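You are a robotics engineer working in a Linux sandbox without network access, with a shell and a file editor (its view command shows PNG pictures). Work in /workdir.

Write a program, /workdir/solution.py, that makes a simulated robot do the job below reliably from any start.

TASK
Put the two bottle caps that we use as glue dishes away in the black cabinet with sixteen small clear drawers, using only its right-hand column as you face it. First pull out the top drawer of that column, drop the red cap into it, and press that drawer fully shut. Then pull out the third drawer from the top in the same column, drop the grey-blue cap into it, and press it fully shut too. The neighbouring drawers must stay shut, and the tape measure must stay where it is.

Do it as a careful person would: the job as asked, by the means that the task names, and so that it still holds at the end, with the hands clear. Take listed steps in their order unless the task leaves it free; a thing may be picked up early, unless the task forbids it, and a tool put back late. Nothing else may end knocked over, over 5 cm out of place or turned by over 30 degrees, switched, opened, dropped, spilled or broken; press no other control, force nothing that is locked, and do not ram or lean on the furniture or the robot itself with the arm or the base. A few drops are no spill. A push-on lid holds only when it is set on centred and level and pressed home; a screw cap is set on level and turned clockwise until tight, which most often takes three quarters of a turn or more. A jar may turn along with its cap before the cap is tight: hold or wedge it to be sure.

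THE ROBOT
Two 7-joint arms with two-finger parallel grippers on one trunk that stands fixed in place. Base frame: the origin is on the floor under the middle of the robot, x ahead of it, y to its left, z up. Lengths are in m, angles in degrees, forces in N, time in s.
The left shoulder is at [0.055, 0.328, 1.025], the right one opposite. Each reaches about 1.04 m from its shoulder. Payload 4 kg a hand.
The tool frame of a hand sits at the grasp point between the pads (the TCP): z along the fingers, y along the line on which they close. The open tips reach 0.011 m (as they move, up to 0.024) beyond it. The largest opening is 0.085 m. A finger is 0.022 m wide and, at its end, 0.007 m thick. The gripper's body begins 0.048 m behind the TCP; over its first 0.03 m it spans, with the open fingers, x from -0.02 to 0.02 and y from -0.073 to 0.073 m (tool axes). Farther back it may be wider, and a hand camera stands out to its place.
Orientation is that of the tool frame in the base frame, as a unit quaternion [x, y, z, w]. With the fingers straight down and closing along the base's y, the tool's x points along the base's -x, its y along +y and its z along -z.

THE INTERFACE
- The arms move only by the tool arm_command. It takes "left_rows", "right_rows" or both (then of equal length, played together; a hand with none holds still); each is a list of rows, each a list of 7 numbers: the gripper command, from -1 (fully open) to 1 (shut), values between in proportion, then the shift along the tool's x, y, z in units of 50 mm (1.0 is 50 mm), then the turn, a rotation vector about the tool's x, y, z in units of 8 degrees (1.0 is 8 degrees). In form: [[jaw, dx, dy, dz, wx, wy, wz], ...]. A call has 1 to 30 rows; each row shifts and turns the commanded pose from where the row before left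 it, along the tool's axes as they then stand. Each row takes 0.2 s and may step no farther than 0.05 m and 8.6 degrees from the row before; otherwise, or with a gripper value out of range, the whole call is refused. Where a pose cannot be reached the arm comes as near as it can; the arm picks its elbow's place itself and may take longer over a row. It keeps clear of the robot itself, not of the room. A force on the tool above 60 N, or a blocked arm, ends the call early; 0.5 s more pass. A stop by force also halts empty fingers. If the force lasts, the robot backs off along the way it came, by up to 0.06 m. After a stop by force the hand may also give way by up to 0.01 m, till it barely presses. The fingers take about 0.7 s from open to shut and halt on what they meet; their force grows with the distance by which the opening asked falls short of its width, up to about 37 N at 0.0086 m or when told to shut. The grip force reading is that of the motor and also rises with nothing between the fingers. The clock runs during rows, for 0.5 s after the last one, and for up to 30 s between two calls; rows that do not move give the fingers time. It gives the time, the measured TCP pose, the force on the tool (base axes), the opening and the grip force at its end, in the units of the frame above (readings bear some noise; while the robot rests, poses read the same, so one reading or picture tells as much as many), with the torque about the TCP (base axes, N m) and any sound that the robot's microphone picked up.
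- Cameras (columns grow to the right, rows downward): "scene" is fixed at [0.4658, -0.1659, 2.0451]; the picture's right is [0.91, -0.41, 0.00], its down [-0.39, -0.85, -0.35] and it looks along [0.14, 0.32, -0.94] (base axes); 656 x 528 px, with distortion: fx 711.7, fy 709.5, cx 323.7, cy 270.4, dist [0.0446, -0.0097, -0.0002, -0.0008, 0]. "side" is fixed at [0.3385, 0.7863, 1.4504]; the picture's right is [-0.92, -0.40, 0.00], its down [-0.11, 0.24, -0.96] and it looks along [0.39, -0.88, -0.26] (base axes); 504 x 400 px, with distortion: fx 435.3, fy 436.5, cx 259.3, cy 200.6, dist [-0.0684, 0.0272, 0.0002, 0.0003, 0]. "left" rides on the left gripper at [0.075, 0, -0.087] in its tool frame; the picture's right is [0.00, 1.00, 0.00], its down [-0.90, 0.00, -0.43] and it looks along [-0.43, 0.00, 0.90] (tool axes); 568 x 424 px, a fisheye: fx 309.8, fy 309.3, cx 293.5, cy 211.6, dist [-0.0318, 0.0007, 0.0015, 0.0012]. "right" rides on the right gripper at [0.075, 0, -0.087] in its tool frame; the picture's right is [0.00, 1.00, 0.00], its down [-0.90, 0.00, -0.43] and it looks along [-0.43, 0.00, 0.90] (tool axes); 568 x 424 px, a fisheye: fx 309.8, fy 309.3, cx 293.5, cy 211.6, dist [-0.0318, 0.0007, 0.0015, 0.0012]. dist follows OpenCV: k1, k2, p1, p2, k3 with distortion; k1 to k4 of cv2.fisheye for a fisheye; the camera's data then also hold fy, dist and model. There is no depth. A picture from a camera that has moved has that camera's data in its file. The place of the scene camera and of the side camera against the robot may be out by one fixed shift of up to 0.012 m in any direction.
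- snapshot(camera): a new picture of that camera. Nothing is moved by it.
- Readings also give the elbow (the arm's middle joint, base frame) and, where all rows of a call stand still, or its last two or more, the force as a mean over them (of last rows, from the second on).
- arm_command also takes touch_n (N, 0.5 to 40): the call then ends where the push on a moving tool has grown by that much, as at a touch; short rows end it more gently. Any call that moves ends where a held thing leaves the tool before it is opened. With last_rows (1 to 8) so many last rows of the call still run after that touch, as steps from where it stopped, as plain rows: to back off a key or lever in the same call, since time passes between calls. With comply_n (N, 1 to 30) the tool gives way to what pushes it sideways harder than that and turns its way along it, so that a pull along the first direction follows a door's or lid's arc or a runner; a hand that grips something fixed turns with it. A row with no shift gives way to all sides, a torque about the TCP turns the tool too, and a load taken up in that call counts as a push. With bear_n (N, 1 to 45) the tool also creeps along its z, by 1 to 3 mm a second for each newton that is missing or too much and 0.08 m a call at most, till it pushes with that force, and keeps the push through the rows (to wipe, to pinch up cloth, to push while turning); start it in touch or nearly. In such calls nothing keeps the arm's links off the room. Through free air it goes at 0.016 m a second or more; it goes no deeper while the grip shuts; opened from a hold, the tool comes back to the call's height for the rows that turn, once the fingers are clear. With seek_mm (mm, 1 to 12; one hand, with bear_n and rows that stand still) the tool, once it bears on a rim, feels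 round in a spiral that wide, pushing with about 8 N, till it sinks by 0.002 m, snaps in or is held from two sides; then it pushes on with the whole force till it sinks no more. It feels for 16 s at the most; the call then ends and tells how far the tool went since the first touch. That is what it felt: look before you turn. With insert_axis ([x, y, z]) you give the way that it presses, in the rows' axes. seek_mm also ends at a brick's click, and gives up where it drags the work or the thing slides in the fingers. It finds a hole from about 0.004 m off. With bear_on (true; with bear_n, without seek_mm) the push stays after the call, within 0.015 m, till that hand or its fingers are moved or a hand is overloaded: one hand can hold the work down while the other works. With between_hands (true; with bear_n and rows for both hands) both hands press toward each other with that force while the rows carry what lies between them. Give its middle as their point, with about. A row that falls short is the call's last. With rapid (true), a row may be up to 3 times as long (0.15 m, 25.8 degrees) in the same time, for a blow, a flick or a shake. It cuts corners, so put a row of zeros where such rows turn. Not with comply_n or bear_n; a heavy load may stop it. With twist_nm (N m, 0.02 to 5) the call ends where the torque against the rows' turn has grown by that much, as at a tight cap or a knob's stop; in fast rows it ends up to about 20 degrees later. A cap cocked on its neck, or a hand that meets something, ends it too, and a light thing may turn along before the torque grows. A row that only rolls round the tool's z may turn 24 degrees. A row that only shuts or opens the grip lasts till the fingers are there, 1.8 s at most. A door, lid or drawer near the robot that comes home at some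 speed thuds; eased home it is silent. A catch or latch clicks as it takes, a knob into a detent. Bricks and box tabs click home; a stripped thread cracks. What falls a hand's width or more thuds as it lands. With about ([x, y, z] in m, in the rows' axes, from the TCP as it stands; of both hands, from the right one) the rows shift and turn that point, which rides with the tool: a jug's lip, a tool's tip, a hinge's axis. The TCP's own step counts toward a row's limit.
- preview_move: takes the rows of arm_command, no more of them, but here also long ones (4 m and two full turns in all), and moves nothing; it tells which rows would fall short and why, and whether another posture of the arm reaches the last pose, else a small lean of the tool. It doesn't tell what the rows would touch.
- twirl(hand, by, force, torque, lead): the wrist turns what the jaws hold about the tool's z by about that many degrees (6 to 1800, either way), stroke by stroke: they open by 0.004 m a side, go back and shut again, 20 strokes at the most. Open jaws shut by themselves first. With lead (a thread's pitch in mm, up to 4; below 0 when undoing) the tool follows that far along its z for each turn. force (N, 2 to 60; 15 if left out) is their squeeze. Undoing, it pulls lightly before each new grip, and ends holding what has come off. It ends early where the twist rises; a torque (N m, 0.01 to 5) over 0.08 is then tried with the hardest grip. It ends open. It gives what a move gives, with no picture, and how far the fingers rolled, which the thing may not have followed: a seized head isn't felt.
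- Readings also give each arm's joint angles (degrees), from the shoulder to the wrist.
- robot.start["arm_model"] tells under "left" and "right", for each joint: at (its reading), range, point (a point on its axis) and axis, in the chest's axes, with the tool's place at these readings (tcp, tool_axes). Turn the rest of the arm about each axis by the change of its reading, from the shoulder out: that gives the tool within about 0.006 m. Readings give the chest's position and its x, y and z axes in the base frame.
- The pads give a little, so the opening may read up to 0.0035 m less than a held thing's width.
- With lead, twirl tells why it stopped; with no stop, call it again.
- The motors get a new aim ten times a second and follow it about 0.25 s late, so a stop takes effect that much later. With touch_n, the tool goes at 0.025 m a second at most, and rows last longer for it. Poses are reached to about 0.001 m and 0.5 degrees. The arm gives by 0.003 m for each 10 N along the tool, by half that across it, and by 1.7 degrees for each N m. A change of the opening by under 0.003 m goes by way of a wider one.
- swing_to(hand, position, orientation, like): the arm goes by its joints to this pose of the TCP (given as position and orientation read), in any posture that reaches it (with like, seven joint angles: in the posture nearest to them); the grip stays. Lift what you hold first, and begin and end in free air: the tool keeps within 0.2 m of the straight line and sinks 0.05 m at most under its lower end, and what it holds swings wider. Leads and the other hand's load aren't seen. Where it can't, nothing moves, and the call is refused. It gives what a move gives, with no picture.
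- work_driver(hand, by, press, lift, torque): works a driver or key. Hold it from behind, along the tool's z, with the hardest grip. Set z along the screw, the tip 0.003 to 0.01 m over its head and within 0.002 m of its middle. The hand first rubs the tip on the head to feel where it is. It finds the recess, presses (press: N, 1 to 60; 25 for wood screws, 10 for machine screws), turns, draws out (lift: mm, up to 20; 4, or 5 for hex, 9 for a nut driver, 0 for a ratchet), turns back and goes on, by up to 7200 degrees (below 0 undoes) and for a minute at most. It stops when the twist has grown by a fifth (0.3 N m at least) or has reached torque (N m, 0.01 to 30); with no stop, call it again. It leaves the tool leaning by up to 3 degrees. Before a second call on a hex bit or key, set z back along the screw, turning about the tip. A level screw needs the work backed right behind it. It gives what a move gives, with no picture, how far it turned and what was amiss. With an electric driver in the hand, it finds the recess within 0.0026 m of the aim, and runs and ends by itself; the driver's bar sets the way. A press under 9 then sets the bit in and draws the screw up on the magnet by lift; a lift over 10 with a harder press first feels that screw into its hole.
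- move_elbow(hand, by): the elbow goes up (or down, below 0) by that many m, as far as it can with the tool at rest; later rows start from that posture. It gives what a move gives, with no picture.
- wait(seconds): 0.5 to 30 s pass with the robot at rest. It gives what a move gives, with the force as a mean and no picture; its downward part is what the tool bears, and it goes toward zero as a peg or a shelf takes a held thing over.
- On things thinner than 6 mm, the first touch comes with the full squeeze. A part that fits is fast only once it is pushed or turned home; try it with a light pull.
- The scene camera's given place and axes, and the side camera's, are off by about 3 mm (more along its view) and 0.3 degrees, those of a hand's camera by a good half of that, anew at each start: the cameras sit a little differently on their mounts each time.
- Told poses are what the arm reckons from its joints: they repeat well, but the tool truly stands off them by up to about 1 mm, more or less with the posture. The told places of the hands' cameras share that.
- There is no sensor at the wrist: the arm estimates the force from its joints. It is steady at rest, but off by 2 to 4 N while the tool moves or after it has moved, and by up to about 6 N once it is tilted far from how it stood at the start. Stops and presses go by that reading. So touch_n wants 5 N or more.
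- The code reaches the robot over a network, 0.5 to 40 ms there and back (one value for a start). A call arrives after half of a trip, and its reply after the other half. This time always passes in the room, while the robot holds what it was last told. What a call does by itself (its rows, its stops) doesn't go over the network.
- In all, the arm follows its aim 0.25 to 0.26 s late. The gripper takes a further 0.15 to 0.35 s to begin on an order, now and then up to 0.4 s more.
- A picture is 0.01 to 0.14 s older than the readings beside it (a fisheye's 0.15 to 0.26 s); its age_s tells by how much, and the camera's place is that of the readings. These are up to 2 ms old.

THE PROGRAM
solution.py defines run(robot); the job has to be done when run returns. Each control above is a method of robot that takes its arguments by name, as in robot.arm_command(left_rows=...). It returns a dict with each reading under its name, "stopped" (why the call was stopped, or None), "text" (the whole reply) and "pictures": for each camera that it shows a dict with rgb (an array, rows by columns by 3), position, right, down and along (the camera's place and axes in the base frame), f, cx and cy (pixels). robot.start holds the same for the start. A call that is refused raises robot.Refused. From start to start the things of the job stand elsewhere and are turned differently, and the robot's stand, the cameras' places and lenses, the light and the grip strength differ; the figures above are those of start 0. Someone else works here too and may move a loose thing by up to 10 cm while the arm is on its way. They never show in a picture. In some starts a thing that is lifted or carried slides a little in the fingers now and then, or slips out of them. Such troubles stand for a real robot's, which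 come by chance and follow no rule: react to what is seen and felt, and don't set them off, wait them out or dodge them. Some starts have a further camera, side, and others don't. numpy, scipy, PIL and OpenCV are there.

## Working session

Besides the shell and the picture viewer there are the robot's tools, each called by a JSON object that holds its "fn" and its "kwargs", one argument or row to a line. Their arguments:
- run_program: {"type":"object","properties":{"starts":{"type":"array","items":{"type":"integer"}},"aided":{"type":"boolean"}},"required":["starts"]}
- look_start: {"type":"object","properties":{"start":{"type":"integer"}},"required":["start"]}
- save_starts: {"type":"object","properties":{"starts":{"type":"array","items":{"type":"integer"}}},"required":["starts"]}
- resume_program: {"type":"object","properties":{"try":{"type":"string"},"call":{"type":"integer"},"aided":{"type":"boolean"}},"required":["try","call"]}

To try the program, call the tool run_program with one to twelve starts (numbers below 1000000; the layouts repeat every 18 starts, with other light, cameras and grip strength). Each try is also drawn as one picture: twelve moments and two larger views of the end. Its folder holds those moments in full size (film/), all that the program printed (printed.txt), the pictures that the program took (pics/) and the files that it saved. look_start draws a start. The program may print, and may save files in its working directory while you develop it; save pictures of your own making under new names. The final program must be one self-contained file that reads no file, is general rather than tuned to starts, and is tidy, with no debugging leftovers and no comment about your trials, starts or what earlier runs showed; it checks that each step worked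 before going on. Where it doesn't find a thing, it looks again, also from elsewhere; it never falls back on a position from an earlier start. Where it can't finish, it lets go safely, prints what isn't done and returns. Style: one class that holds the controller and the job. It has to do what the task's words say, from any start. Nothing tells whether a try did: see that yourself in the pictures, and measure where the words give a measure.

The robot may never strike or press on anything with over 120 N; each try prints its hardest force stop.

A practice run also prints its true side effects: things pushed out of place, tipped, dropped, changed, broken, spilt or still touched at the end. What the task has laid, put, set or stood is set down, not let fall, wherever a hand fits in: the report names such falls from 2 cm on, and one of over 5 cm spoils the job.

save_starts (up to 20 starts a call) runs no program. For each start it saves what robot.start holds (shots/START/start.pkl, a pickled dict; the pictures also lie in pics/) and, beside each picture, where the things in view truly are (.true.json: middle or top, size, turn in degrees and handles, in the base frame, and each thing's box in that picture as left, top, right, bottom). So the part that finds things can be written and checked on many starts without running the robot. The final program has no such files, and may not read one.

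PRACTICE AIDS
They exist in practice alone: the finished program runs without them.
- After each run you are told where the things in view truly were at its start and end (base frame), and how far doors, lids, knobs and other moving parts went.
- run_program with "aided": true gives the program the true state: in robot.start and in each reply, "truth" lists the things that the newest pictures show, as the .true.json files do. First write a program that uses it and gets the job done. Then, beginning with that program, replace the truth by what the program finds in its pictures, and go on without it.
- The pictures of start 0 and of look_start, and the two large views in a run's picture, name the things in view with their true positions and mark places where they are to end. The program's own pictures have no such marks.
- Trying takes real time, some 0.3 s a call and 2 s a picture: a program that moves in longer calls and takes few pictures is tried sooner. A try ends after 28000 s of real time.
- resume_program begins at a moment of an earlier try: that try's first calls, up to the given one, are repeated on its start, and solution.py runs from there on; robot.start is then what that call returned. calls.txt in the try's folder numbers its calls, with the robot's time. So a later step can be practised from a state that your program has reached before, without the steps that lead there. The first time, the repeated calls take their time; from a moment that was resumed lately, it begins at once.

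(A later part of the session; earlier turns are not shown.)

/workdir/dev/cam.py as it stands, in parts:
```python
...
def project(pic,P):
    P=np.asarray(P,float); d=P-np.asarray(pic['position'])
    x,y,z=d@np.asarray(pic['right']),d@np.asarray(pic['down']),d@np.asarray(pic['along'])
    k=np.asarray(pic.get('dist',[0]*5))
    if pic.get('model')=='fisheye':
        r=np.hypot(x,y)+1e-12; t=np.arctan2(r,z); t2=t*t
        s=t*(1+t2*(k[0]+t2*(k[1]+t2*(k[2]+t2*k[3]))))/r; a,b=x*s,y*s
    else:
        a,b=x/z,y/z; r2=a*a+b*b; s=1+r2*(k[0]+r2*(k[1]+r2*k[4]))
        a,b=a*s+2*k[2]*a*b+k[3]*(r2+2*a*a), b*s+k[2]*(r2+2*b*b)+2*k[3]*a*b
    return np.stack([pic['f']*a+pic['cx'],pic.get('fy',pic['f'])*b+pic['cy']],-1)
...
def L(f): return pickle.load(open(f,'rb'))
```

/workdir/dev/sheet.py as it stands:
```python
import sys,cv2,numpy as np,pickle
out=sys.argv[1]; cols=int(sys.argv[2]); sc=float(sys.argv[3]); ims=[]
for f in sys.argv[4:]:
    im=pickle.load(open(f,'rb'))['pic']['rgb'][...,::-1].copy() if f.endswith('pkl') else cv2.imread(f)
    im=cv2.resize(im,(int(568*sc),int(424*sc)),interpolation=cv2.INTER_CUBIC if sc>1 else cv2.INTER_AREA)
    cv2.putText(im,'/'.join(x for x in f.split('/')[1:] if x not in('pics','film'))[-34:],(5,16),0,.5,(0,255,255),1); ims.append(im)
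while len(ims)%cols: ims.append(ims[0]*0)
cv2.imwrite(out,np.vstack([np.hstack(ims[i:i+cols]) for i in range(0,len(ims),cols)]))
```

```bash
cd /workdir; grep -E "^(go|grip|swing|touch|\[\{)" runs/003_start4/printed.txt | sed -E 's/; the commanded pose.*got//; s/the force on the tool changed by as much as was asked/touch/; s/ elb \[[^]]*\]//; s/\[\] \[\]//; s/ left aim//' | cut -c1-210; ls runs/003_start4/*.pkl | xargs -n1 basename | tr '\n' ' '; python3 dev/sheet.py pics/a.png 4 0.8 runs/003_start4/0*.pkl runs/003_start4/1[0-6]*.pkl
```

```text
go right aim [ 0.25 -0.58  1.22] at [0.251, -0.5794, 1.22] F [-1.0, -0.2, 0.7] w 0.0853 gf 0.1 q [66.0, -32.7, 63.5, 74.4, 33.1, 117.6, 149.9] t 3.1   
go [0.33 0.33 1.25] at [0.3295, 0.3304, 1.25] F [1.2, 0.9, -0.9] w 0.0853 gf 0.1 q [-75.7, -26.1, -30.5, 85.5, -27.7, 101.0, -143.1] t 4.8   
swing None at [0.3599, 0.2199, 1.2396] F [-0.2, 0.6, 1.2] w 0.0853 gf 0.0 q [-76.6, 28.1, -155.2, 104.5, 55.5, 90.0, 105.4] t 17.9   
go [0.589 0.075 1.15 ] at [0.5891, 0.0763, 1.1488] F [-0.7, 1.0, 0.6] w 0.0853 gf 0.1 q [-102.3, -20.7, -121.6, 87.7, 3.4, 40.3, 150.6] t 20.5   
grip None at [0.5893, 0.076, 1.1491] F [0.0, -0.1, 0.9] w 0.0664 gf 0.0 q [-102.3, -20.7, -121.7, 87.7, 3.4, 40.2, 150.7] t 21.9   
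go [0.639 0.075 1.15 ] at [0.6393, 0.0753, 1.1506] F [-1.4, -0.6, 0.7] w 0.0664 gf 0.0 q [-114.2, -24.6, -127.9, 80.8, -4.1, 40.6, 158.1] t 22.8   
go [0.679 0.075 1.15 ] at [0.6584, 0.0734, 1.1504] F [-2.3, -0.4, -0.4] w 0.0664 gf 0.6 q [-118.5, -26.2, -131.1, 77.8, -5.0, 41.2, 159.1] t 24.7 STOP stopped in row 7 (left hand): touch 
go [0.6534 0.0734 1.1504] at [0.6539, 0.0746, 1.1503] F [0.8, -1.2, 0.1] w 0.0664 gf 0.0 q [-117.8, -25.8, -130.7, 78.2, -4.5, 41.6, 158.9] t 25.4   
grip None at [0.6539, 0.0741, 1.1502] F [1.7, 0.0, 0.5] w 0.0556 gf 21.0 q [-117.8, -25.9, -130.7, 78.1, -4.5, 41.6, 158.9] t 27.5   
go [0.6439 0.0741 1.1502] at [0.6437, 0.0743, 1.1499] F [1.3, -1.6, 0.9] w 0.0556 gf 20.8 q [-115.0, -24.7, -129.1, 80.9, -3.2, 39.6, 157.5] t 28.6   
go [0.5359 0.0741 1.1502] at [0.5355, 0.0741, 1.1495] F [2.4, -1.3, -0.4] w 0.0556 gf 20.6 q [-85.3, -16.4, -112.0, 95.0, 12.7, 39.5, 139.7] t 31.0   
grip None at [0.5363, 0.0743, 1.1509] F [0.8, -0.2, -0.1] w 0.0752 gf 0.1 q [-85.4, -17.4, -111.8, 94.1, 12.7, 40.8, 139.1] t 32.4   
go [0.4963 0.0743 1.1709] at [0.496, 0.0745, 1.1703] F [1.5, -1.0, -0.3] w 0.0752 gf 0.0 q [-71.1, -12.1, -104.7, 95.3, 20.0, 46.0, 132.5] t 33.3   
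[{'name': 'top right small parts cabinet drawer', 'centre': [0.634, 0.075, 1.128], 'handles': [[0.551, 0.075, 1.143]], 'moves': 'slides', 'axis': [-1.0, 0.0, 0.0], 'now': 0.1176, 'shut_open': [0.0, 0.125]}]
go [ 0.4763 -0.0557  1.1909] at [0.4758, -0.0558, 1.1915] F [0.9, 0.5, -0.4] w 0.0556 gf 0.1 q [-113.5, -28.3, -138.2, 50.4, -11.3, 88.5, 157.0] t 34.7   
go [ 0.52  -0.242  1.006] at [0.5203, -0.2417, 1.007] F [0.1, -0.4, -0.1] w 0.0556 gf 0.0 q [-116.4, -57.3, -140.4, 28.3, -21.5, 83.3, 144.6] t 36.9   
go [ 0.546  -0.2413  0.934 ] at [0.5456, -0.2425, 0.933] F [0.4, -0.7, -0.2] w 0.0552 gf 0.2 q [-117.5, -61.1, -143.2, 33.9, -20.5, 74.1, 145.4] t 38.2   
go [ 0.546  -0.2413  0.897 ] at [0.5459, -0.2411, 0.9035] F [0.6, -0.9, 2.3] w 0.0552 gf 0.1 q [-116.0, -61.6, -142.6, 39.4, -21.3, 68.4, 146.1] t 40.9 STOP stopped in row 10 (left hand): touch 
touch rel cap [-0.0041  0.0009  0.0175]
go [ 0.5459 -0.2411  0.9075] at [0.5453, -0.2414, 0.9077] F [0.1, -0.1, 0.5] w 0.0556 gf 0.0 q [-116.4, -61.9, -142.6, 37.7, -21.2, 70.1, 146.0] t 41.6   
grip None at [0.5454, -0.2414, 0.9075] F [-0.1, -0.4, 0.5] w 0.0308 gf 20.9 q [-116.5, -61.9, -142.6, 37.7, -21.2, 70.1, 146.0] t 43.1   
go [ 0.5459 -0.2411  0.9635] at [0.5463, -0.2407, 0.9638] F [-0.3, -0.5, 0.0] w 0.0308 gf 20.8 q [-118.3, -60.3, -141.9, 29.7, -21.4, 78.6, 145.6] t 44.3   
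go [ 0.579 -0.065  1.213] at [0.5748, -0.08, 1.1903] F [0.5, -1.3, -0.8] w 0.0308 gf 20.3 q [-136.5, -50.3, -139.6, 2.0, -25.5, 111.9, 146.4] t 47.2   
go [0.609 0.075 1.213] at [0.6088, 0.0754, 1.2129] F [0.9, -1.1, 1.0] w 0.0308 gf 21.0 q [-138.1, -34.7, -135.1, 35.2, -21.7, 96.6, 166.4] t 48.9   
go [0.609 0.075 1.178] at [0.6086, 0.0758, 1.1777] F [1.4, 0.4, 0.4] w 0.0308 gf 21.3 q [-133.8, -33.8, -133.3, 45.2, -20.3, 89.1, 167.5] t 49.9   
go [0.609 0.075 1.128] at [0.6091, 0.074, 1.1539] F [0.4, 0.2, 1.8] w 0.0308 gf 20.8 q [-131.4, -33.1, -132.4, 51.7, -20.4, 83.3, 168.2] t 52.1 STOP stopped in row 9 (left hand): touch 
touch rel handle [-0.0599 -0.001   0.0109]
go [0.6091 0.074  1.1569] at [0.6092, 0.074, 1.1566] F [0.1, 0.5, 1.2] w 0.0308 gf 20.6 q [-132.4, -33.6, -132.7, 49.9, -20.9, 85.2, 168.2] t 52.9   
[{'name': 'top right small parts cabinet drawer', 'centre': [0.634, 0.075, 1.128], 'handles': [[0.552, 0.075, 1.143]], 'moves': 'slides', 'axis': [-1.0, 0.0, 0.0], 'now': 0.1175, 'shut_open': [0.0, 0.125]}, {'n
grip None at [0.6093, 0.0744, 1.1563] F [-0.4, -0.2, 1.1] w 0.0377 gf 0.0 q [-132.4, -33.6, -132.7, 50.0, -20.9, 85.1, 168.2] t 54.2   
go [0.609 0.075 1.213] at [0.6089, 0.0749, 1.2133] F [0.6, -1.8, 0.2] w 0.0377 gf 0.1 q [-137.6, -35.4, -132.9, 34.3, -23.0, 97.5, 166.7] t 55.2   
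grip None at [0.609, 0.075, 1.2133] F [0.5, -1.1, 0.6] w 0.0853 gf 0.0 q [-137.6, -35.4, -132.9, 34.3, -23.0, 97.4, 166.7] t 56.7   
go [0.609 0.075 1.263] at [0.6088, 0.0749, 1.2339] F [1.1, 0.3, 0.7] w 0.0853 gf 0.0 q [-149.6, -42.6, -137.8, 9.4, -29.7, 115.1, 161.5] t 57.6   
[{'name': 'top right small parts cabinet drawer', 'centre': [0.634, 0.075, 1.128], 'handles': [[0.552, 0.075, 1.143]], 'moves': 'slides', 'axis': [-1.0, 0.0, 0.0], 'now': 0.1175, 'shut_open': [0.0, 0.125]}, {'n
go [0.5063 0.0743 1.2209] at [0.506, 0.0752, 1.22] F [1.6, -0.9, 0.6] w 0.0664 gf 0.0 q [-76.4, -10.2, -109.3, 86.2, 18.6, 53.8, 137.5] t 59.8   
go [0.5063 0.0743 1.1509] at [0.5064, 0.0748, 1.1517] F [-1.3, -0.2, 1.5] w 0.0659 gf 0.0 q [-76.7, -13.5, -108.3, 97.0, 18.3, 42.5, 134.2] t 60.7   
go [0.634 0.075 1.15 ] at [0.6343, 0.0745, 1.1495] F [-1.9, -0.8, -0.4] w 0.0664 gf 0.2 q [-112.8, -24.6, -126.9, 81.3, -3.6, 41.0, 157.8] t 63.5   
go [0.679 0.075 1.15 ] at [0.6584, 0.0737, 1.1511] F [-2.5, -0.3, 0.1] w 0.0664 gf 0.7 q [-118.1, -26.7, -129.6, 77.0, -7.1, 42.3, 160.6] t 65.9 STOP stopped in row 9 (left hand): touch [] ['heard: click']
go [0.589 0.075 1.15 ] at [0.5901, 0.0761, 1.1492] F [0.6, -0.6, -0.7] w 0.0659 gf 0.0 q [-101.2, -20.6, -120.0, 88.8, 2.1, 38.5, 151.8] t 66.8   
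grip None at [0.5894, 0.0756, 1.1486] F [-0.7, 0.4, -0.8] w 0.0853 gf 0.0 q [-100.9, -21.0, -119.7, 88.5, 2.2, 39.0, 151.2] t 68.3   
go [0.589 0.075 1.004] at [0.5891, 0.0751, 1.004] F [0.6, 0.2, 1.3] w 0.0853 gf 0.0 q [-106.9, -29.5, -126.9, 105.6, -3.5, 15.1, 150.6] t 69.9   
grip None at [0.5888, 0.075, 1.0038] F [0.0, -0.1, 0.7] w 0.0659 gf 0.1 q [-106.9, -29.5, -127.0, 105.6, -3.4, 15.2, 150.6] t 71.2   
go [0.639 0.075 1.004] at [0.6391, 0.0759, 1.0039] F [0.4, -1.5, 0.5] w 0.0664 gf 0.1 q [-117.7, -32.1, -134.6, 98.0, -4.8, 17.3, 154.0] t 72.3   
go [0.679 0.075 1.004] at [0.6582, 0.0751, 1.0039] F [-0.3, -0.9, -0.1] w 0.0664 gf 0.0 q [-121.3, -33.3, -137.2, 94.9, -5.3, 18.2, 155.2] t 74.3 STOP stopped in row 7 (left hand): touch 
go [0.6532 0.0751 1.0039] at [0.6534, 0.0741, 1.0043] F [1.5, -0.8, -0.6] w 0.0664 gf 0.1 q [-120.3, -33.0, -136.5, 95.6, -5.1, 18.0, 154.7] t 75.1   
grip None at [0.6533, 0.0738, 1.0047] F [1.2, -2.6, 1.8] w 0.0556 gf 21.2 q [-120.9, -32.6, -137.3, 96.1, -5.3, 17.3, 155.1] t 77.0   
go [0.6433 0.0738 1.0047] at [0.6431, 0.0739, 1.0046] F [0.7, -1.9, -0.6] w 0.0556 gf 21.2 q [-118.6, -32.2, -135.5, 97.3, -4.7, 17.5, 153.9] t 78.1   
go [0.5353 0.0738 1.0047] at [0.5364, 0.0735, 1.0044] F [0.8, -0.8, -0.2] w 0.0556 gf 20.9 q [-93.9, -28.0, -118.0, 111.7, 0.6, 15.6, 143.5] t 80.2   
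grip None at [0.5364, 0.0745, 1.0043] F [0.3, -0.5, 0.1] w 0.0756 gf 0.0 q [-94.2, -27.9, -118.3, 111.3, 0.7, 16.3, 143.8] t 81.8   
go [0.4964 0.0745 1.0243] at [0.4955, 0.0749, 1.024] F [1.6, -0.4, -0.4] w 0.0756 gf 0.1 q [-80.4, -25.6, -107.7, 114.7, 3.8, 18.8, 139.1] t 82.8   
[{'name': 'third right small parts cabinet drawer', 'centre': [0.634, 0.075, 0.982], 'handles': [[0.551, 0.075, 0.997]], 'moves': 'slides', 'axis': [-1.0, 0.0, 0.0], 'now': 0.1178, 'shut_open': [0.0, 0.125]}]
go [ 0.4764 -0.0555  1.0443] at [0.4766, -0.0551, 1.0453] F [1.0, -0.3, -0.7] w 0.0556 gf 0.1 q [-106.6, -29.9, -135.5, 77.3, -13.1, 62.3, 158.0] t 84.2   
go [ 0.459 -0.082  1.006] at [0.4596, -0.083, 1.0061] F [-1.0, -0.2, -1.1] w 0.0556 gf 0.1 q [-103.5, -33.0, -135.7, 80.2, -14.6, 57.5, 155.3] t 85.1   
go [ 0.485  -0.0813  0.934 ] at [0.4844, -0.0809, 0.9327] F [0.4, -1.0, 0.2] w 0.0556 gf 0.0 q [-107.8, -38.7, -138.6, 84.7, -19.4, 47.8, 159.6] t 86.2   
go [ 0.485  -0.0813  0.897 ] at [0.4853, -0.0821, 0.9033] F [-1.7, -1.3, 1.4] w 0.0556 gf 0.1 q [-108.2, -40.9, -139.6, 86.7, -21.1, 43.9, 160.0] t 88.8 STOP stopped in row 9 (left hand): touch 
touch rel cap [-0.0037 -0.0001  0.0173]
go [ 0.4853 -0.0821  0.9073] at [0.4852, -0.0815, 0.9066] F [-1.4, -0.7, -0.4] w 0.0556 gf 0.0 q [-108.4, -40.5, -139.6, 86.7, -20.9, 44.1, 160.6] t 89.5   
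grip None at [0.4855, -0.0813, 0.9074] F [-0.7, -1.3, -0.5] w 0.0304 gf 20.6 q [-108.4, -40.5, -139.6, 86.6, -20.9, 44.3, 160.6] t 91.4   
go [ 0.4853 -0.0821  0.9633] at [0.4849, -0.0821, 0.964] F [0.8, -1.0, -0.3] w 0.0304 gf 21.0 q [-107.0, -37.2, -136.8, 81.5, -18.4, 52.5, 158.6] t 92.3   
go [ 0.579 -0.065  1.067] at [0.5799, -0.0652, 1.0658] F [1.2, 0.9, 0.2] w 0.0304 gf 20.8 q [-120.8, -42.6, -134.7, 51.2, -20.3, 77.2, 154.2] t 93.9   
go [0.609 0.075 1.067] at [0.6087, 0.0747, 1.0673] F [-0.1, -1.5, 0.5] w 0.0304 gf 20.9 q [-128.5, -33.6, -134.0, 67.6, -20.0, 68.1, 169.8] t 95.4   
go [0.609 0.075 1.032] at [0.6091, 0.075, 1.0321] F [0.2, -0.4, 2.5] w 0.0304 gf 20.9 q [-128.1, -34.2, -135.4, 73.3, -20.1, 61.5, 169.5] t 96.3   
go [0.609 0.075 0.982] at [0.6096, 0.0744, 1.008] F [1.5, 0.1, 2.1] w 0.0304 gf 20.5 q [-128.0, -35.7, -135.6, 75.4, -21.1, 58.9, 170.2] t 98.6 STOP stopped in row 9 (left hand): touch 
touch rel handle [-0.0594 -0.0006  0.011 ]
go [0.6096 0.0744 1.011 ] at [0.6093, 0.0741, 1.011] F [0.5, -0.1, -0.1] w 0.0304 gf 20.7 q [-128.1, -35.4, -135.7, 75.2, -21.0, 59.2, 170.6] t 99.4   
[{'name': 'bottle cap', 'centre': [0.73, 0.076, 1.117], 'size': [0.031, 0.03, 0.012], 'yaw': -16.0, 'tilt': 0, 'foot_top_z': [1.111, 1.123]}, {'name': 'third right small parts cabinet drawer', 'centre': [0.634,
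grip None at [0.6093, 0.0741, 1.0111] F [0.5, 0.0, -0.1] w 0.0384 gf 0.0 q [-128.1, -35.4, -135.7, 75.2, -21.0, 59.2, 170.6] t 100.8   
go [0.609 0.075 1.067] at [0.6085, 0.075, 1.067] F [-0.4, -0.9, -1.1] w 0.0384 gf 0.1 q [-128.5, -33.6, -134.2, 67.7, -19.8, 68.1, 169.6] t 101.7   
grip None at [0.6086, 0.075, 1.067] F [-0.4, -0.6, -0.6] w 0.0853 gf 0.1 q [-128.5, -33.6, -134.2, 67.6, -19.8, 68.1, 169.6] t 103.4   
go [0.609 0.075 1.117] at [0.6096, 0.0758, 1.1171] F [0.2, -1.3, 2.1] w 0.0853 gf 0.0 q [-142.2, -38.5, -144.2, 42.8, -19.6, 93.6, 166.6] t 104.6   
[{'name': 'bottle cap', 'centre': [0.73, 0.076, 1.117], 'size': [0.031, 0.03, 0.012], 'yaw': -16.0, 'tilt': 0, 'foot_top_z': [1.111, 1.123]}, {'name': 'third right small parts cabinet drawer', 'centre': [0.634,
go [0.5064 0.0745 1.0743] at [0.5057, 0.0743, 1.0739] F [-0.2, 0.0, 1.3] w 0.0659 gf 0.1 q [-81.0, -19.4, -110.2, 107.6, 14.3, 28.5, 132.9] t 106.7   
go [0.5064 0.0745 1.0043] at [0.5069, 0.0751, 1.0048] F [-1.5, -0.1, 0.1] w 0.0659 gf 0.1 q [-87.5, -25.7, -115.5, 115.7, 11.3, 15.0, 131.8] t 107.7   
go [0.634 0.075 1.004] at [0.6335, 0.0737, 1.0033] F [-1.8, 0.8, 0.8] w 0.0659 gf 0.0 q [-120.1, -30.2, -139.6, 99.1, 6.7, 16.5, 143.7] t 110.4   
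go [0.679 0.075 1.004] at [0.6585, 0.0741, 1.0048] F [-3.0, 1.0, 1.6] w 0.0664 gf 0.3 q [-124.8, -31.7, -143.0, 94.9, 5.7, 18.1, 145.7] t 112.8 STOP stopped in row 9 (left hand): touch [] ['heard: click']
go [0.589 0.075 1.004] at [0.5898, 0.0759, 1.0036] F [1.6, 0.0, -0.4] w 0.0659 gf 0.0 q [-110.7, -27.6, -132.8, 105.7, 9.1, 15.1, 139.3] t 113.7   
grip None at [0.5899, 0.0754, 1.0034] F [1.2, -0.1, -0.3] w 0.0853 gf 0.0 q [-110.3, -28.0, -132.3, 105.3, 9.0, 15.6, 138.7] t 115.2   
01_survey.pkl 02_near.pkl 03_grip.pkl 04_pulled.pkl 05_side.pkl 06_released.pkl 07_cap.pkl 08_cap.pkl 09_held.pkl 10_over.pkl 11_in.pkl 12_side.pkl 13_after.pkl 14_after.pkl 15_scene.pkl 16_shut.pkl 17_near.pkl 18_grip.pkl 19_pulled.pkl 20_side.pkl 21_released.pkl 22_cap.pkl 23_cap.pkl 24_held.pkl 25_over.pkl 26_in.pkl 27_side.pkl 28_after.pkl 29_after.pkl 30_scene.pkl 31_shut.pkl 
```

View /workdir/pics/a.png

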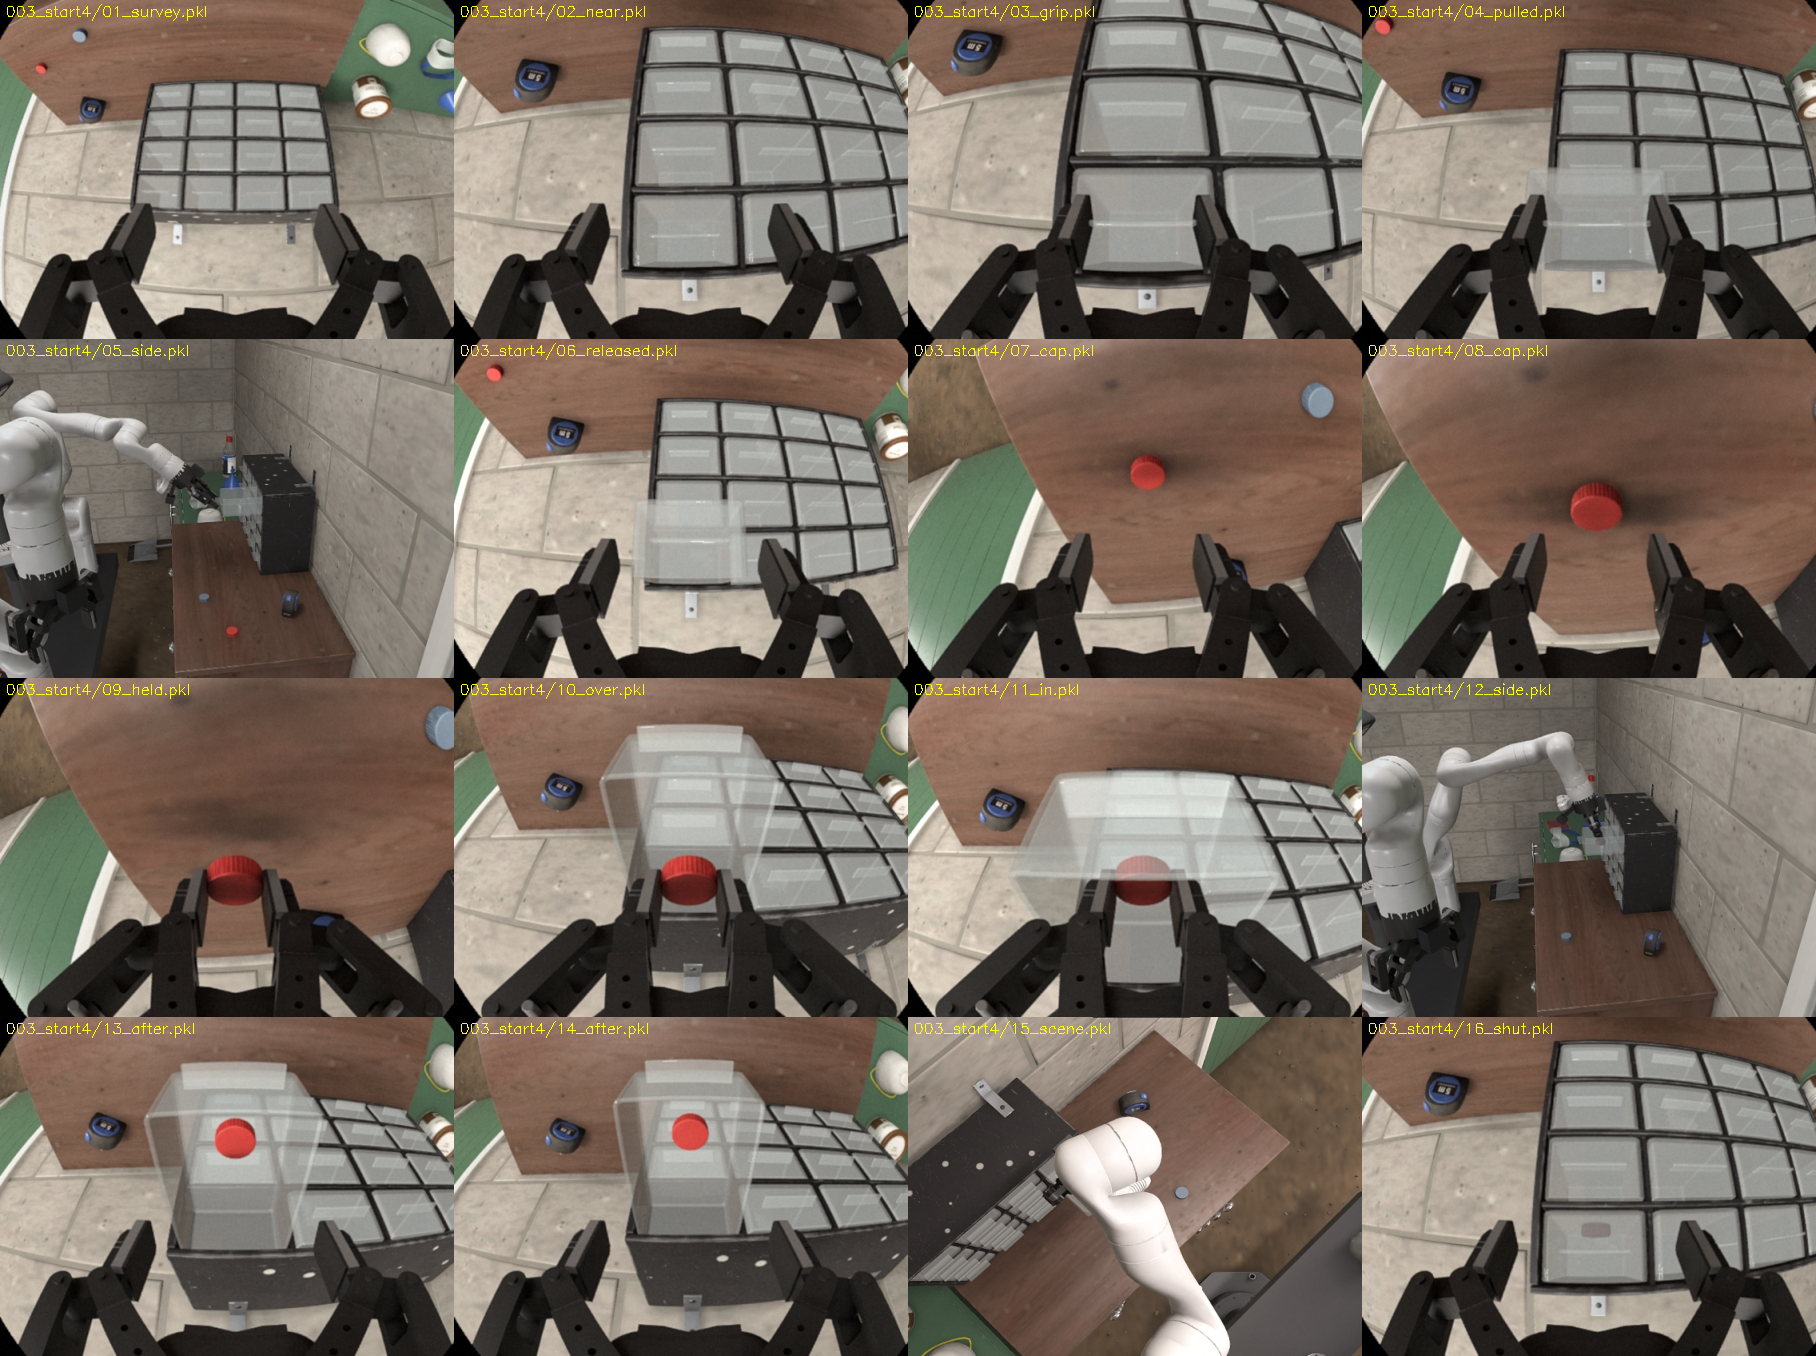

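```bash
cd /workdir; python3 dev/sheet.py pics/a.png 3 1 runs/003_start4/{21,22,25,28,29,31}*.pkl; cat > dev/m2.py <<'E'
from cam import *
import glob
from scipy.ndimage import map_coordinates
fs=sorted(glob.glob('../runs/002_start4/0[1-5]*.pkl'))+sorted(glob.glob('../runs/003_start4/0[12]*.pkl'))+glob.glob('../runs/003_start4/17*.pkl')
import scipy.signal as sg
for X in (0.680,0.683,0.686):
  print('plane',X)
  for f in fs:
    p=L(f)['pic']; g=p['rgb'].astype(float).mean(2)
    def prof(P):
        uv=project(p,P); return map_coordinates(g,[uv[...,1],uv[...,0]],order=1,cval=np.nan).mean(0)
    def edges(t,v):
        d=np.nan_to_num(np.gradient(v)); o=[]
        for s in (1,-1):
            for i in sg.find_peaks(s*d,height=3.5,distance=20)[0]: o.append((round(t[i]*1000,1),s))
        return ' '.join(('+' if s>0 else '-')+f'({a})' for a,s in sorted(o))
    t=np.arange(-0.06,0.36,0.00025); P=np.zeros((10,len(t),3)); P[...,0]=X; P[...,1]=0.075+t; P[...,2]=np.linspace(0.975,0.985,10)[:,None]
    a=edges(t,prof(P))
    t=np.arange(-0.28,0.05,0.00025); P=np.zeros((10,len(t),3)); P[...,0]=X; P[...,2]=1.143+t; P[...,1]=np.linspace(0.065,0.085,10)[:,None]
    print(f[-22:],np.round(p['position'],2),'\n   y',a,'\n   z',edges(t,prof(P)))
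E
cd dev; python3 m2.py
```

```text
plane 0.68
002_start4/01_left.pkl [0.35 0.17 1.13] 
   y -(-56.0) -(-49.0) +(-45.0) -(45.0) +(51.0) -(138.8) +(145.5) -(235.0) +(242.3) -(331.0) +(343.0) 
   z +(-260.3) -(-257.5) +(-253.8) -(-191.0) +(-187.0) -(-184.8) +(-181.5) +(-122.3) -(-119.8) +(-114.3) -(-111.8) +(-109.0) -(-44.3) +(-41.8) -(-38.5) +(-36.3) +(-4.3) -(25.7) +(30.2) +(36.7)
002_start4/02_left.pkl [0.45 0.08 1.13] 
   y -(-55.5) -(-48.0) +(-45.5) -(42.3) +(48.5) -(137.0) +(144.3) -(231.5) +(239.5) -(325.5) 
   z +(-259.5) -(-256.3) +(-253.0) -(-190.5) +(-187.0) -(-184.8) +(-180.3) -(-119.5) +(-113.5) -(-111.8) +(-108.3) -(-43.5) -(-38.3) +(-36.8) -(3.5) -(10.2) -(26.2) +(29.5) +(35.0) -(43.5)
002_start4/03_left.pkl [0.51 0.08 1.15] 
   y -(-53.7) +(-48.5) -(-46.5) +(-43.0) -(44.0) +(50.5) -(138.8) +(147.0) -(234.5) +(243.0) 
   z +(-252.8) +(-243.3) -(-189.8) +(-186.0) -(-183.3) +(-180.8) -(-116.0) +(-113.3) -(-110.8) +(-107.5) +(-47.8) -(-46.0) -(-37.8) +(-35.5) +(-1.0) -(1.2) -(18.5) -(27.0) +(37.5) -(38.7) -(49.0)
002_start4/04_left.pkl [0.51 0.08 1.01] 
   y +(-58.0) -(-54.5) -(-47.2) +(-43.5) -(43.8) +(50.8) -(59.0) +(75.3) -(139.8) +(147.8) 
   z -(-265.0) +(-261.8) -(-260.0) +(-255.8) +(-228.8) -(-227.3) +(-195.8) -(-194.5) -(-186.0) +(-183.3) -(-146.5) -(-127.5) -(-120.8) +(-113.5) -(-91.3)
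002_start4/05_left.pkl [0.51 0.   1.09] 
   y -(-53.5) +(-46.7) -(41.3) +(49.3) -(136.5) +(144.8) 
   z +(-250.3) -(-187.0) +(-184.3) -(-181.8) +(-178.5) +(-173.0) -(-114.8) -(-109.5) +(-107.0) -(-56.5) -(-49.3) -(8.7) -(27.2)
3_start4/01_survey.pkl [0.24 0.22 1.25] 
   y -(-56.0) -(-48.7) +(-44.7) -(45.8) +(51.8) -(141.3) +(148.0) -(237.3) +(244.3) -(333.0) 
   z +(-255.3) -(-191.5) +(-182.3) -(-118.8) +(-107.8) +(-49.3) -(-46.0) -(-40.3) +(-36.3) -(26.5) +(33.5)
003_start4/02_near.pkl [0.47 0.08 1.16] 
   y -(-55.2) -(-48.2) +(-45.2) -(41.8) +(48.3) -(136.5) +(144.0) -(231.5) +(239.3) +(340.3) 
   z +(-258.8) -(-255.0) +(-251.3) -(-189.0) +(-186.3) -(-183.5) +(-179.8) -(-116.3) +(-112.8) -(-110.8) +(-107.3) -(-43.5) -(-38.3) +(-35.5) -(21.2) -(26.2) +(30.0) +(36.7)
003_start4/17_near.pkl [0.47 0.08 1.01] 
   y -(-54.7) -(-47.5) +(-44.0) -(43.3) +(50.0) -(72.5) +(92.8) -(138.5) +(146.3) -(234.5) +(242.8) 
   z -(-263.3) +(-259.5) -(-257.8) +(-254.0) +(-194.3) -(-193.5) -(-184.3) +(-182.0) -(-145.5) -(-119.8) +(-111.5) -(-77.3)
plane 0.683
002_start4/01_left.pkl [0.35 0.17 1.13] 
   y -(-57.5) -(-50.2) +(-46.2) -(44.5) +(50.8) -(139.3) +(146.0) -(236.3) +(243.5) -(333.0) +(345.3) 
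   z +(-262.5) -(-259.8) +(-256.0) -(-192.8) +(-188.8) -(-186.3) +(-183.0) +(-123.5) -(-120.8) -(-112.3) +(-110.0) -(-44.5) +(-42.0) -(-38.8) +(-36.5) +(-4.3) -(26.2) +(30.5) +(37.2)
002_start4/02_left.pkl [0.45 0.08 1.13] 
   y -(-56.5) -(-48.7) +(-46.0) -(42.8) +(49.0) -(138.8) +(146.3) -(234.5) +(242.8) -(329.8) 
   z +(-262.8) -(-259.5) +(-256.3) -(-193.0) +(-189.3) -(-187.0) +(-182.5) -(-121.0) +(-114.8) -(-113.0) +(-109.5) -(-43.8) -(-38.5) +(-37.0) -(3.7) -(10.5) -(26.7) +(30.0) +(35.5) -(44.2)
002_start4/03_left.pkl [0.51 0.08 1.15] 
   y -(-54.5) +(-49.5) -(-47.2) +(-43.7) -(44.8) +(51.5) -(141.5) +(149.5) +(247.5) 
   z +(-257.5) +(-247.8) -(-193.5) -(-186.8) +(-184.0) -(-118.0) +(-115.5) -(-113.0) +(-109.8) +(-104.8) +(-48.8) -(-47.0) -(-38.5) +(-36.3) +(-1.3) -(1.2) -(18.7) -(27.2) +(38.0) -(39.2)
002_start4/04_left.pkl [0.51 0.08 1.01] 
   y +(-59.0) -(-55.5) -(-48.2) +(-44.2) -(44.5) +(51.5) -(60.0) +(76.5) -(142.3) +(150.5) 
   z -(-267.5) +(-264.0) -(-262.3) +(-258.0) +(-230.5) -(-229.0) +(-196.8) -(-195.5) -(-187.0) +(-184.0) -(-146.8) -(-127.3) -(-120.5) +(-113.3) -(-90.5)
002_start4/05_left.pkl [0.51 0.   1.09] 
   y -(-53.2) +(-46.0) -(43.5) +(51.3) -(140.3) +(148.8) 
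   z +(-253.8) -(-189.5) +(-186.5) -(-184.0) +(-180.8) +(-175.3) -(-116.0) -(-110.5) +(-108.0) +(-74.8) -(-56.8) -(-48.8) -(10.0) -(29.0)
3_start4/01_survey.pkl [0.24 0.22 1.25] 
   y -(-57.2) -(-50.0) +(-46.0) -(45.0) +(51.0) -(141.3) +(147.0) -(237.8) +(244.8) -(334.3) 
   z +(-257.5) -(-193.5) +(-184.3) -(-120.3) +(-109.3) +(-50.3) -(-47.0) -(-40.5) +(-38.0) -(26.0) +(33.0)
003_start4/02_near.pkl [0.47 0.08 1.16] 
   y -(-56.0) +(-51.2) -(-49.0) +(-45.7) -(42.5) +(48.8) -(138.5) +(146.3) -(235.0) +(243.0) +(345.3) 
   z +(-262.8) -(-259.0) +(-255.3) -(-191.8) +(-189.3) -(-186.5) +(-182.5) -(-118.3) +(-114.5) -(-112.8) +(-109.0) -(-44.3) -(-39.0) +(-36.3) -(21.2) -(26.2) +(30.2) +(37.2)
003_start4/17_near.pkl [0.47 0.08 1.01] 
   y -(-55.5) -(-48.2) +(-44.7) -(44.0) +(50.5) -(73.5) +(94.0) -(140.5) +(148.5) -(237.8) +(246.3) 
   z -(-265.3) +(-261.5) -(-259.5) +(-255.8) +(-195.3) -(-194.5) -(-185.0) +(-182.8) -(-145.8) -(-119.5) +(-111.3) -(-76.5)
plane 0.686
002_start4/01_left.pkl [0.35 0.17 1.13] 
   y -(-58.8) -(-51.5) +(-47.7) -(44.3) +(50.3) -(139.8) +(146.3) -(237.5) +(245.0) -(335.3) +(347.5) 
   z +(-264.8) -(-262.0) +(-258.3) -(-194.3) -(-187.8) +(-184.5) +(-124.3) -(-121.8) +(-116.0) -(-113.3) +(-110.8) -(-44.8) +(-42.3) -(-39.0) +(-36.5) +(-4.0) -(26.5) +(31.0) +(37.5)
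002_start4/02_left.pkl [0.45 0.08 1.13] 
   y -(-57.2) +(-51.7) -(-49.5) +(-46.5) -(43.5) +(50.0) -(140.5) +(148.3) -(237.5) +(246.0) -(334.3) 
   z +(-265.8) -(-262.5) +(-259.3) -(-194.0) +(-191.5) -(-188.0) +(-184.5) -(-122.3) +(-116.0) -(-114.3) +(-110.8) -(-44.3) -(-38.8) +(-37.3) -(4.0) -(10.7) -(27.5) +(30.5) +(36.2) -(45.0)
002_start4/03_left.pkl [0.51 0.08 1.15] 
   y -(-55.5) +(-50.2) -(-48.0) +(-44.7) -(45.5) +(52.3) -(144.0) +(152.0) +(252.0) 
   z +(-262.3) -(-197.0) -(-190.3) +(-187.5) -(-120.3) +(-117.8) -(-115.3) +(-111.8) +(-106.8) +(-49.8) -(-48.0) -(-39.5) +(-37.0) +(-1.3) -(1.0) -(19.0) -(27.5) +(38.5) -(39.7)
002_start4/04_left.pkl [0.51 0.08 1.01] 
   y +(-59.2) -(-56.5) -(-49.0) +(-45.0) -(45.3) +(52.5) -(61.0) +(78.0) -(144.8) +(153.0) 
   z -(-269.8) +(-266.3) -(-264.5) +(-260.0) +(-232.3) -(-230.8) +(-198.0) -(-196.8) -(-188.0) +(-185.0) -(-147.0) -(-127.3) -(-120.3) +(-112.8) -(-89.8)
002_start4/05_left.pkl [0.51 0.   1.09] 
   y -(-52.7) +(-45.5) -(45.5) +(53.3) -(144.0) +(152.8) 
   z +(-257.5) -(-192.0) +(-189.0) -(-186.5) +(-183.3) +(-177.3) -(-117.0) -(-111.5) +(-109.0) -(-56.8) -(-49.3) -(11.0) -(30.2)
3_start4/01_survey.pkl [0.24 0.22 1.25] 
   y -(-58.5) -(-51.0) +(-47.0) -(44.3) +(50.3) -(141.3) +(147.3) -(238.3) +(245.3) -(335.5) 
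   z +(-260.0) -(-195.5) +(-186.3) -(-121.8) +(-110.5) +(-51.5) -(-48.0) -(-42.3) +(-38.3) -(25.5) +(32.2)
003_start4/02_near.pkl [0.47 0.08 1.16] 
   y -(-56.7) +(-52.0) -(-49.7) +(-46.5) -(43.3) +(49.8) -(140.5) +(148.3) -(238.3) +(246.5) 
   z +(-266.8) -(-262.8) +(-259.0) -(-194.8) +(-192.0) -(-189.3) +(-185.3) -(-120.0) +(-116.5) -(-114.5) +(-110.8) -(-45.3) -(-39.8) +(-37.0) -(21.5) -(26.5) +(37.5)
003_start4/17_near.pkl [0.47 0.08 1.01] 
   y -(-56.2) -(-49.0) +(-45.2) -(44.5) +(51.3) -(74.5) +(95.3) -(142.5) +(150.5) -(241.3) +(249.5) 
   z -(-267.3) +(-263.3) -(-261.5) +(-257.8) +(-196.0) -(-195.3) -(-185.8) +(-183.5) -(-119.5) +(-111.0) -(-75.8)
```

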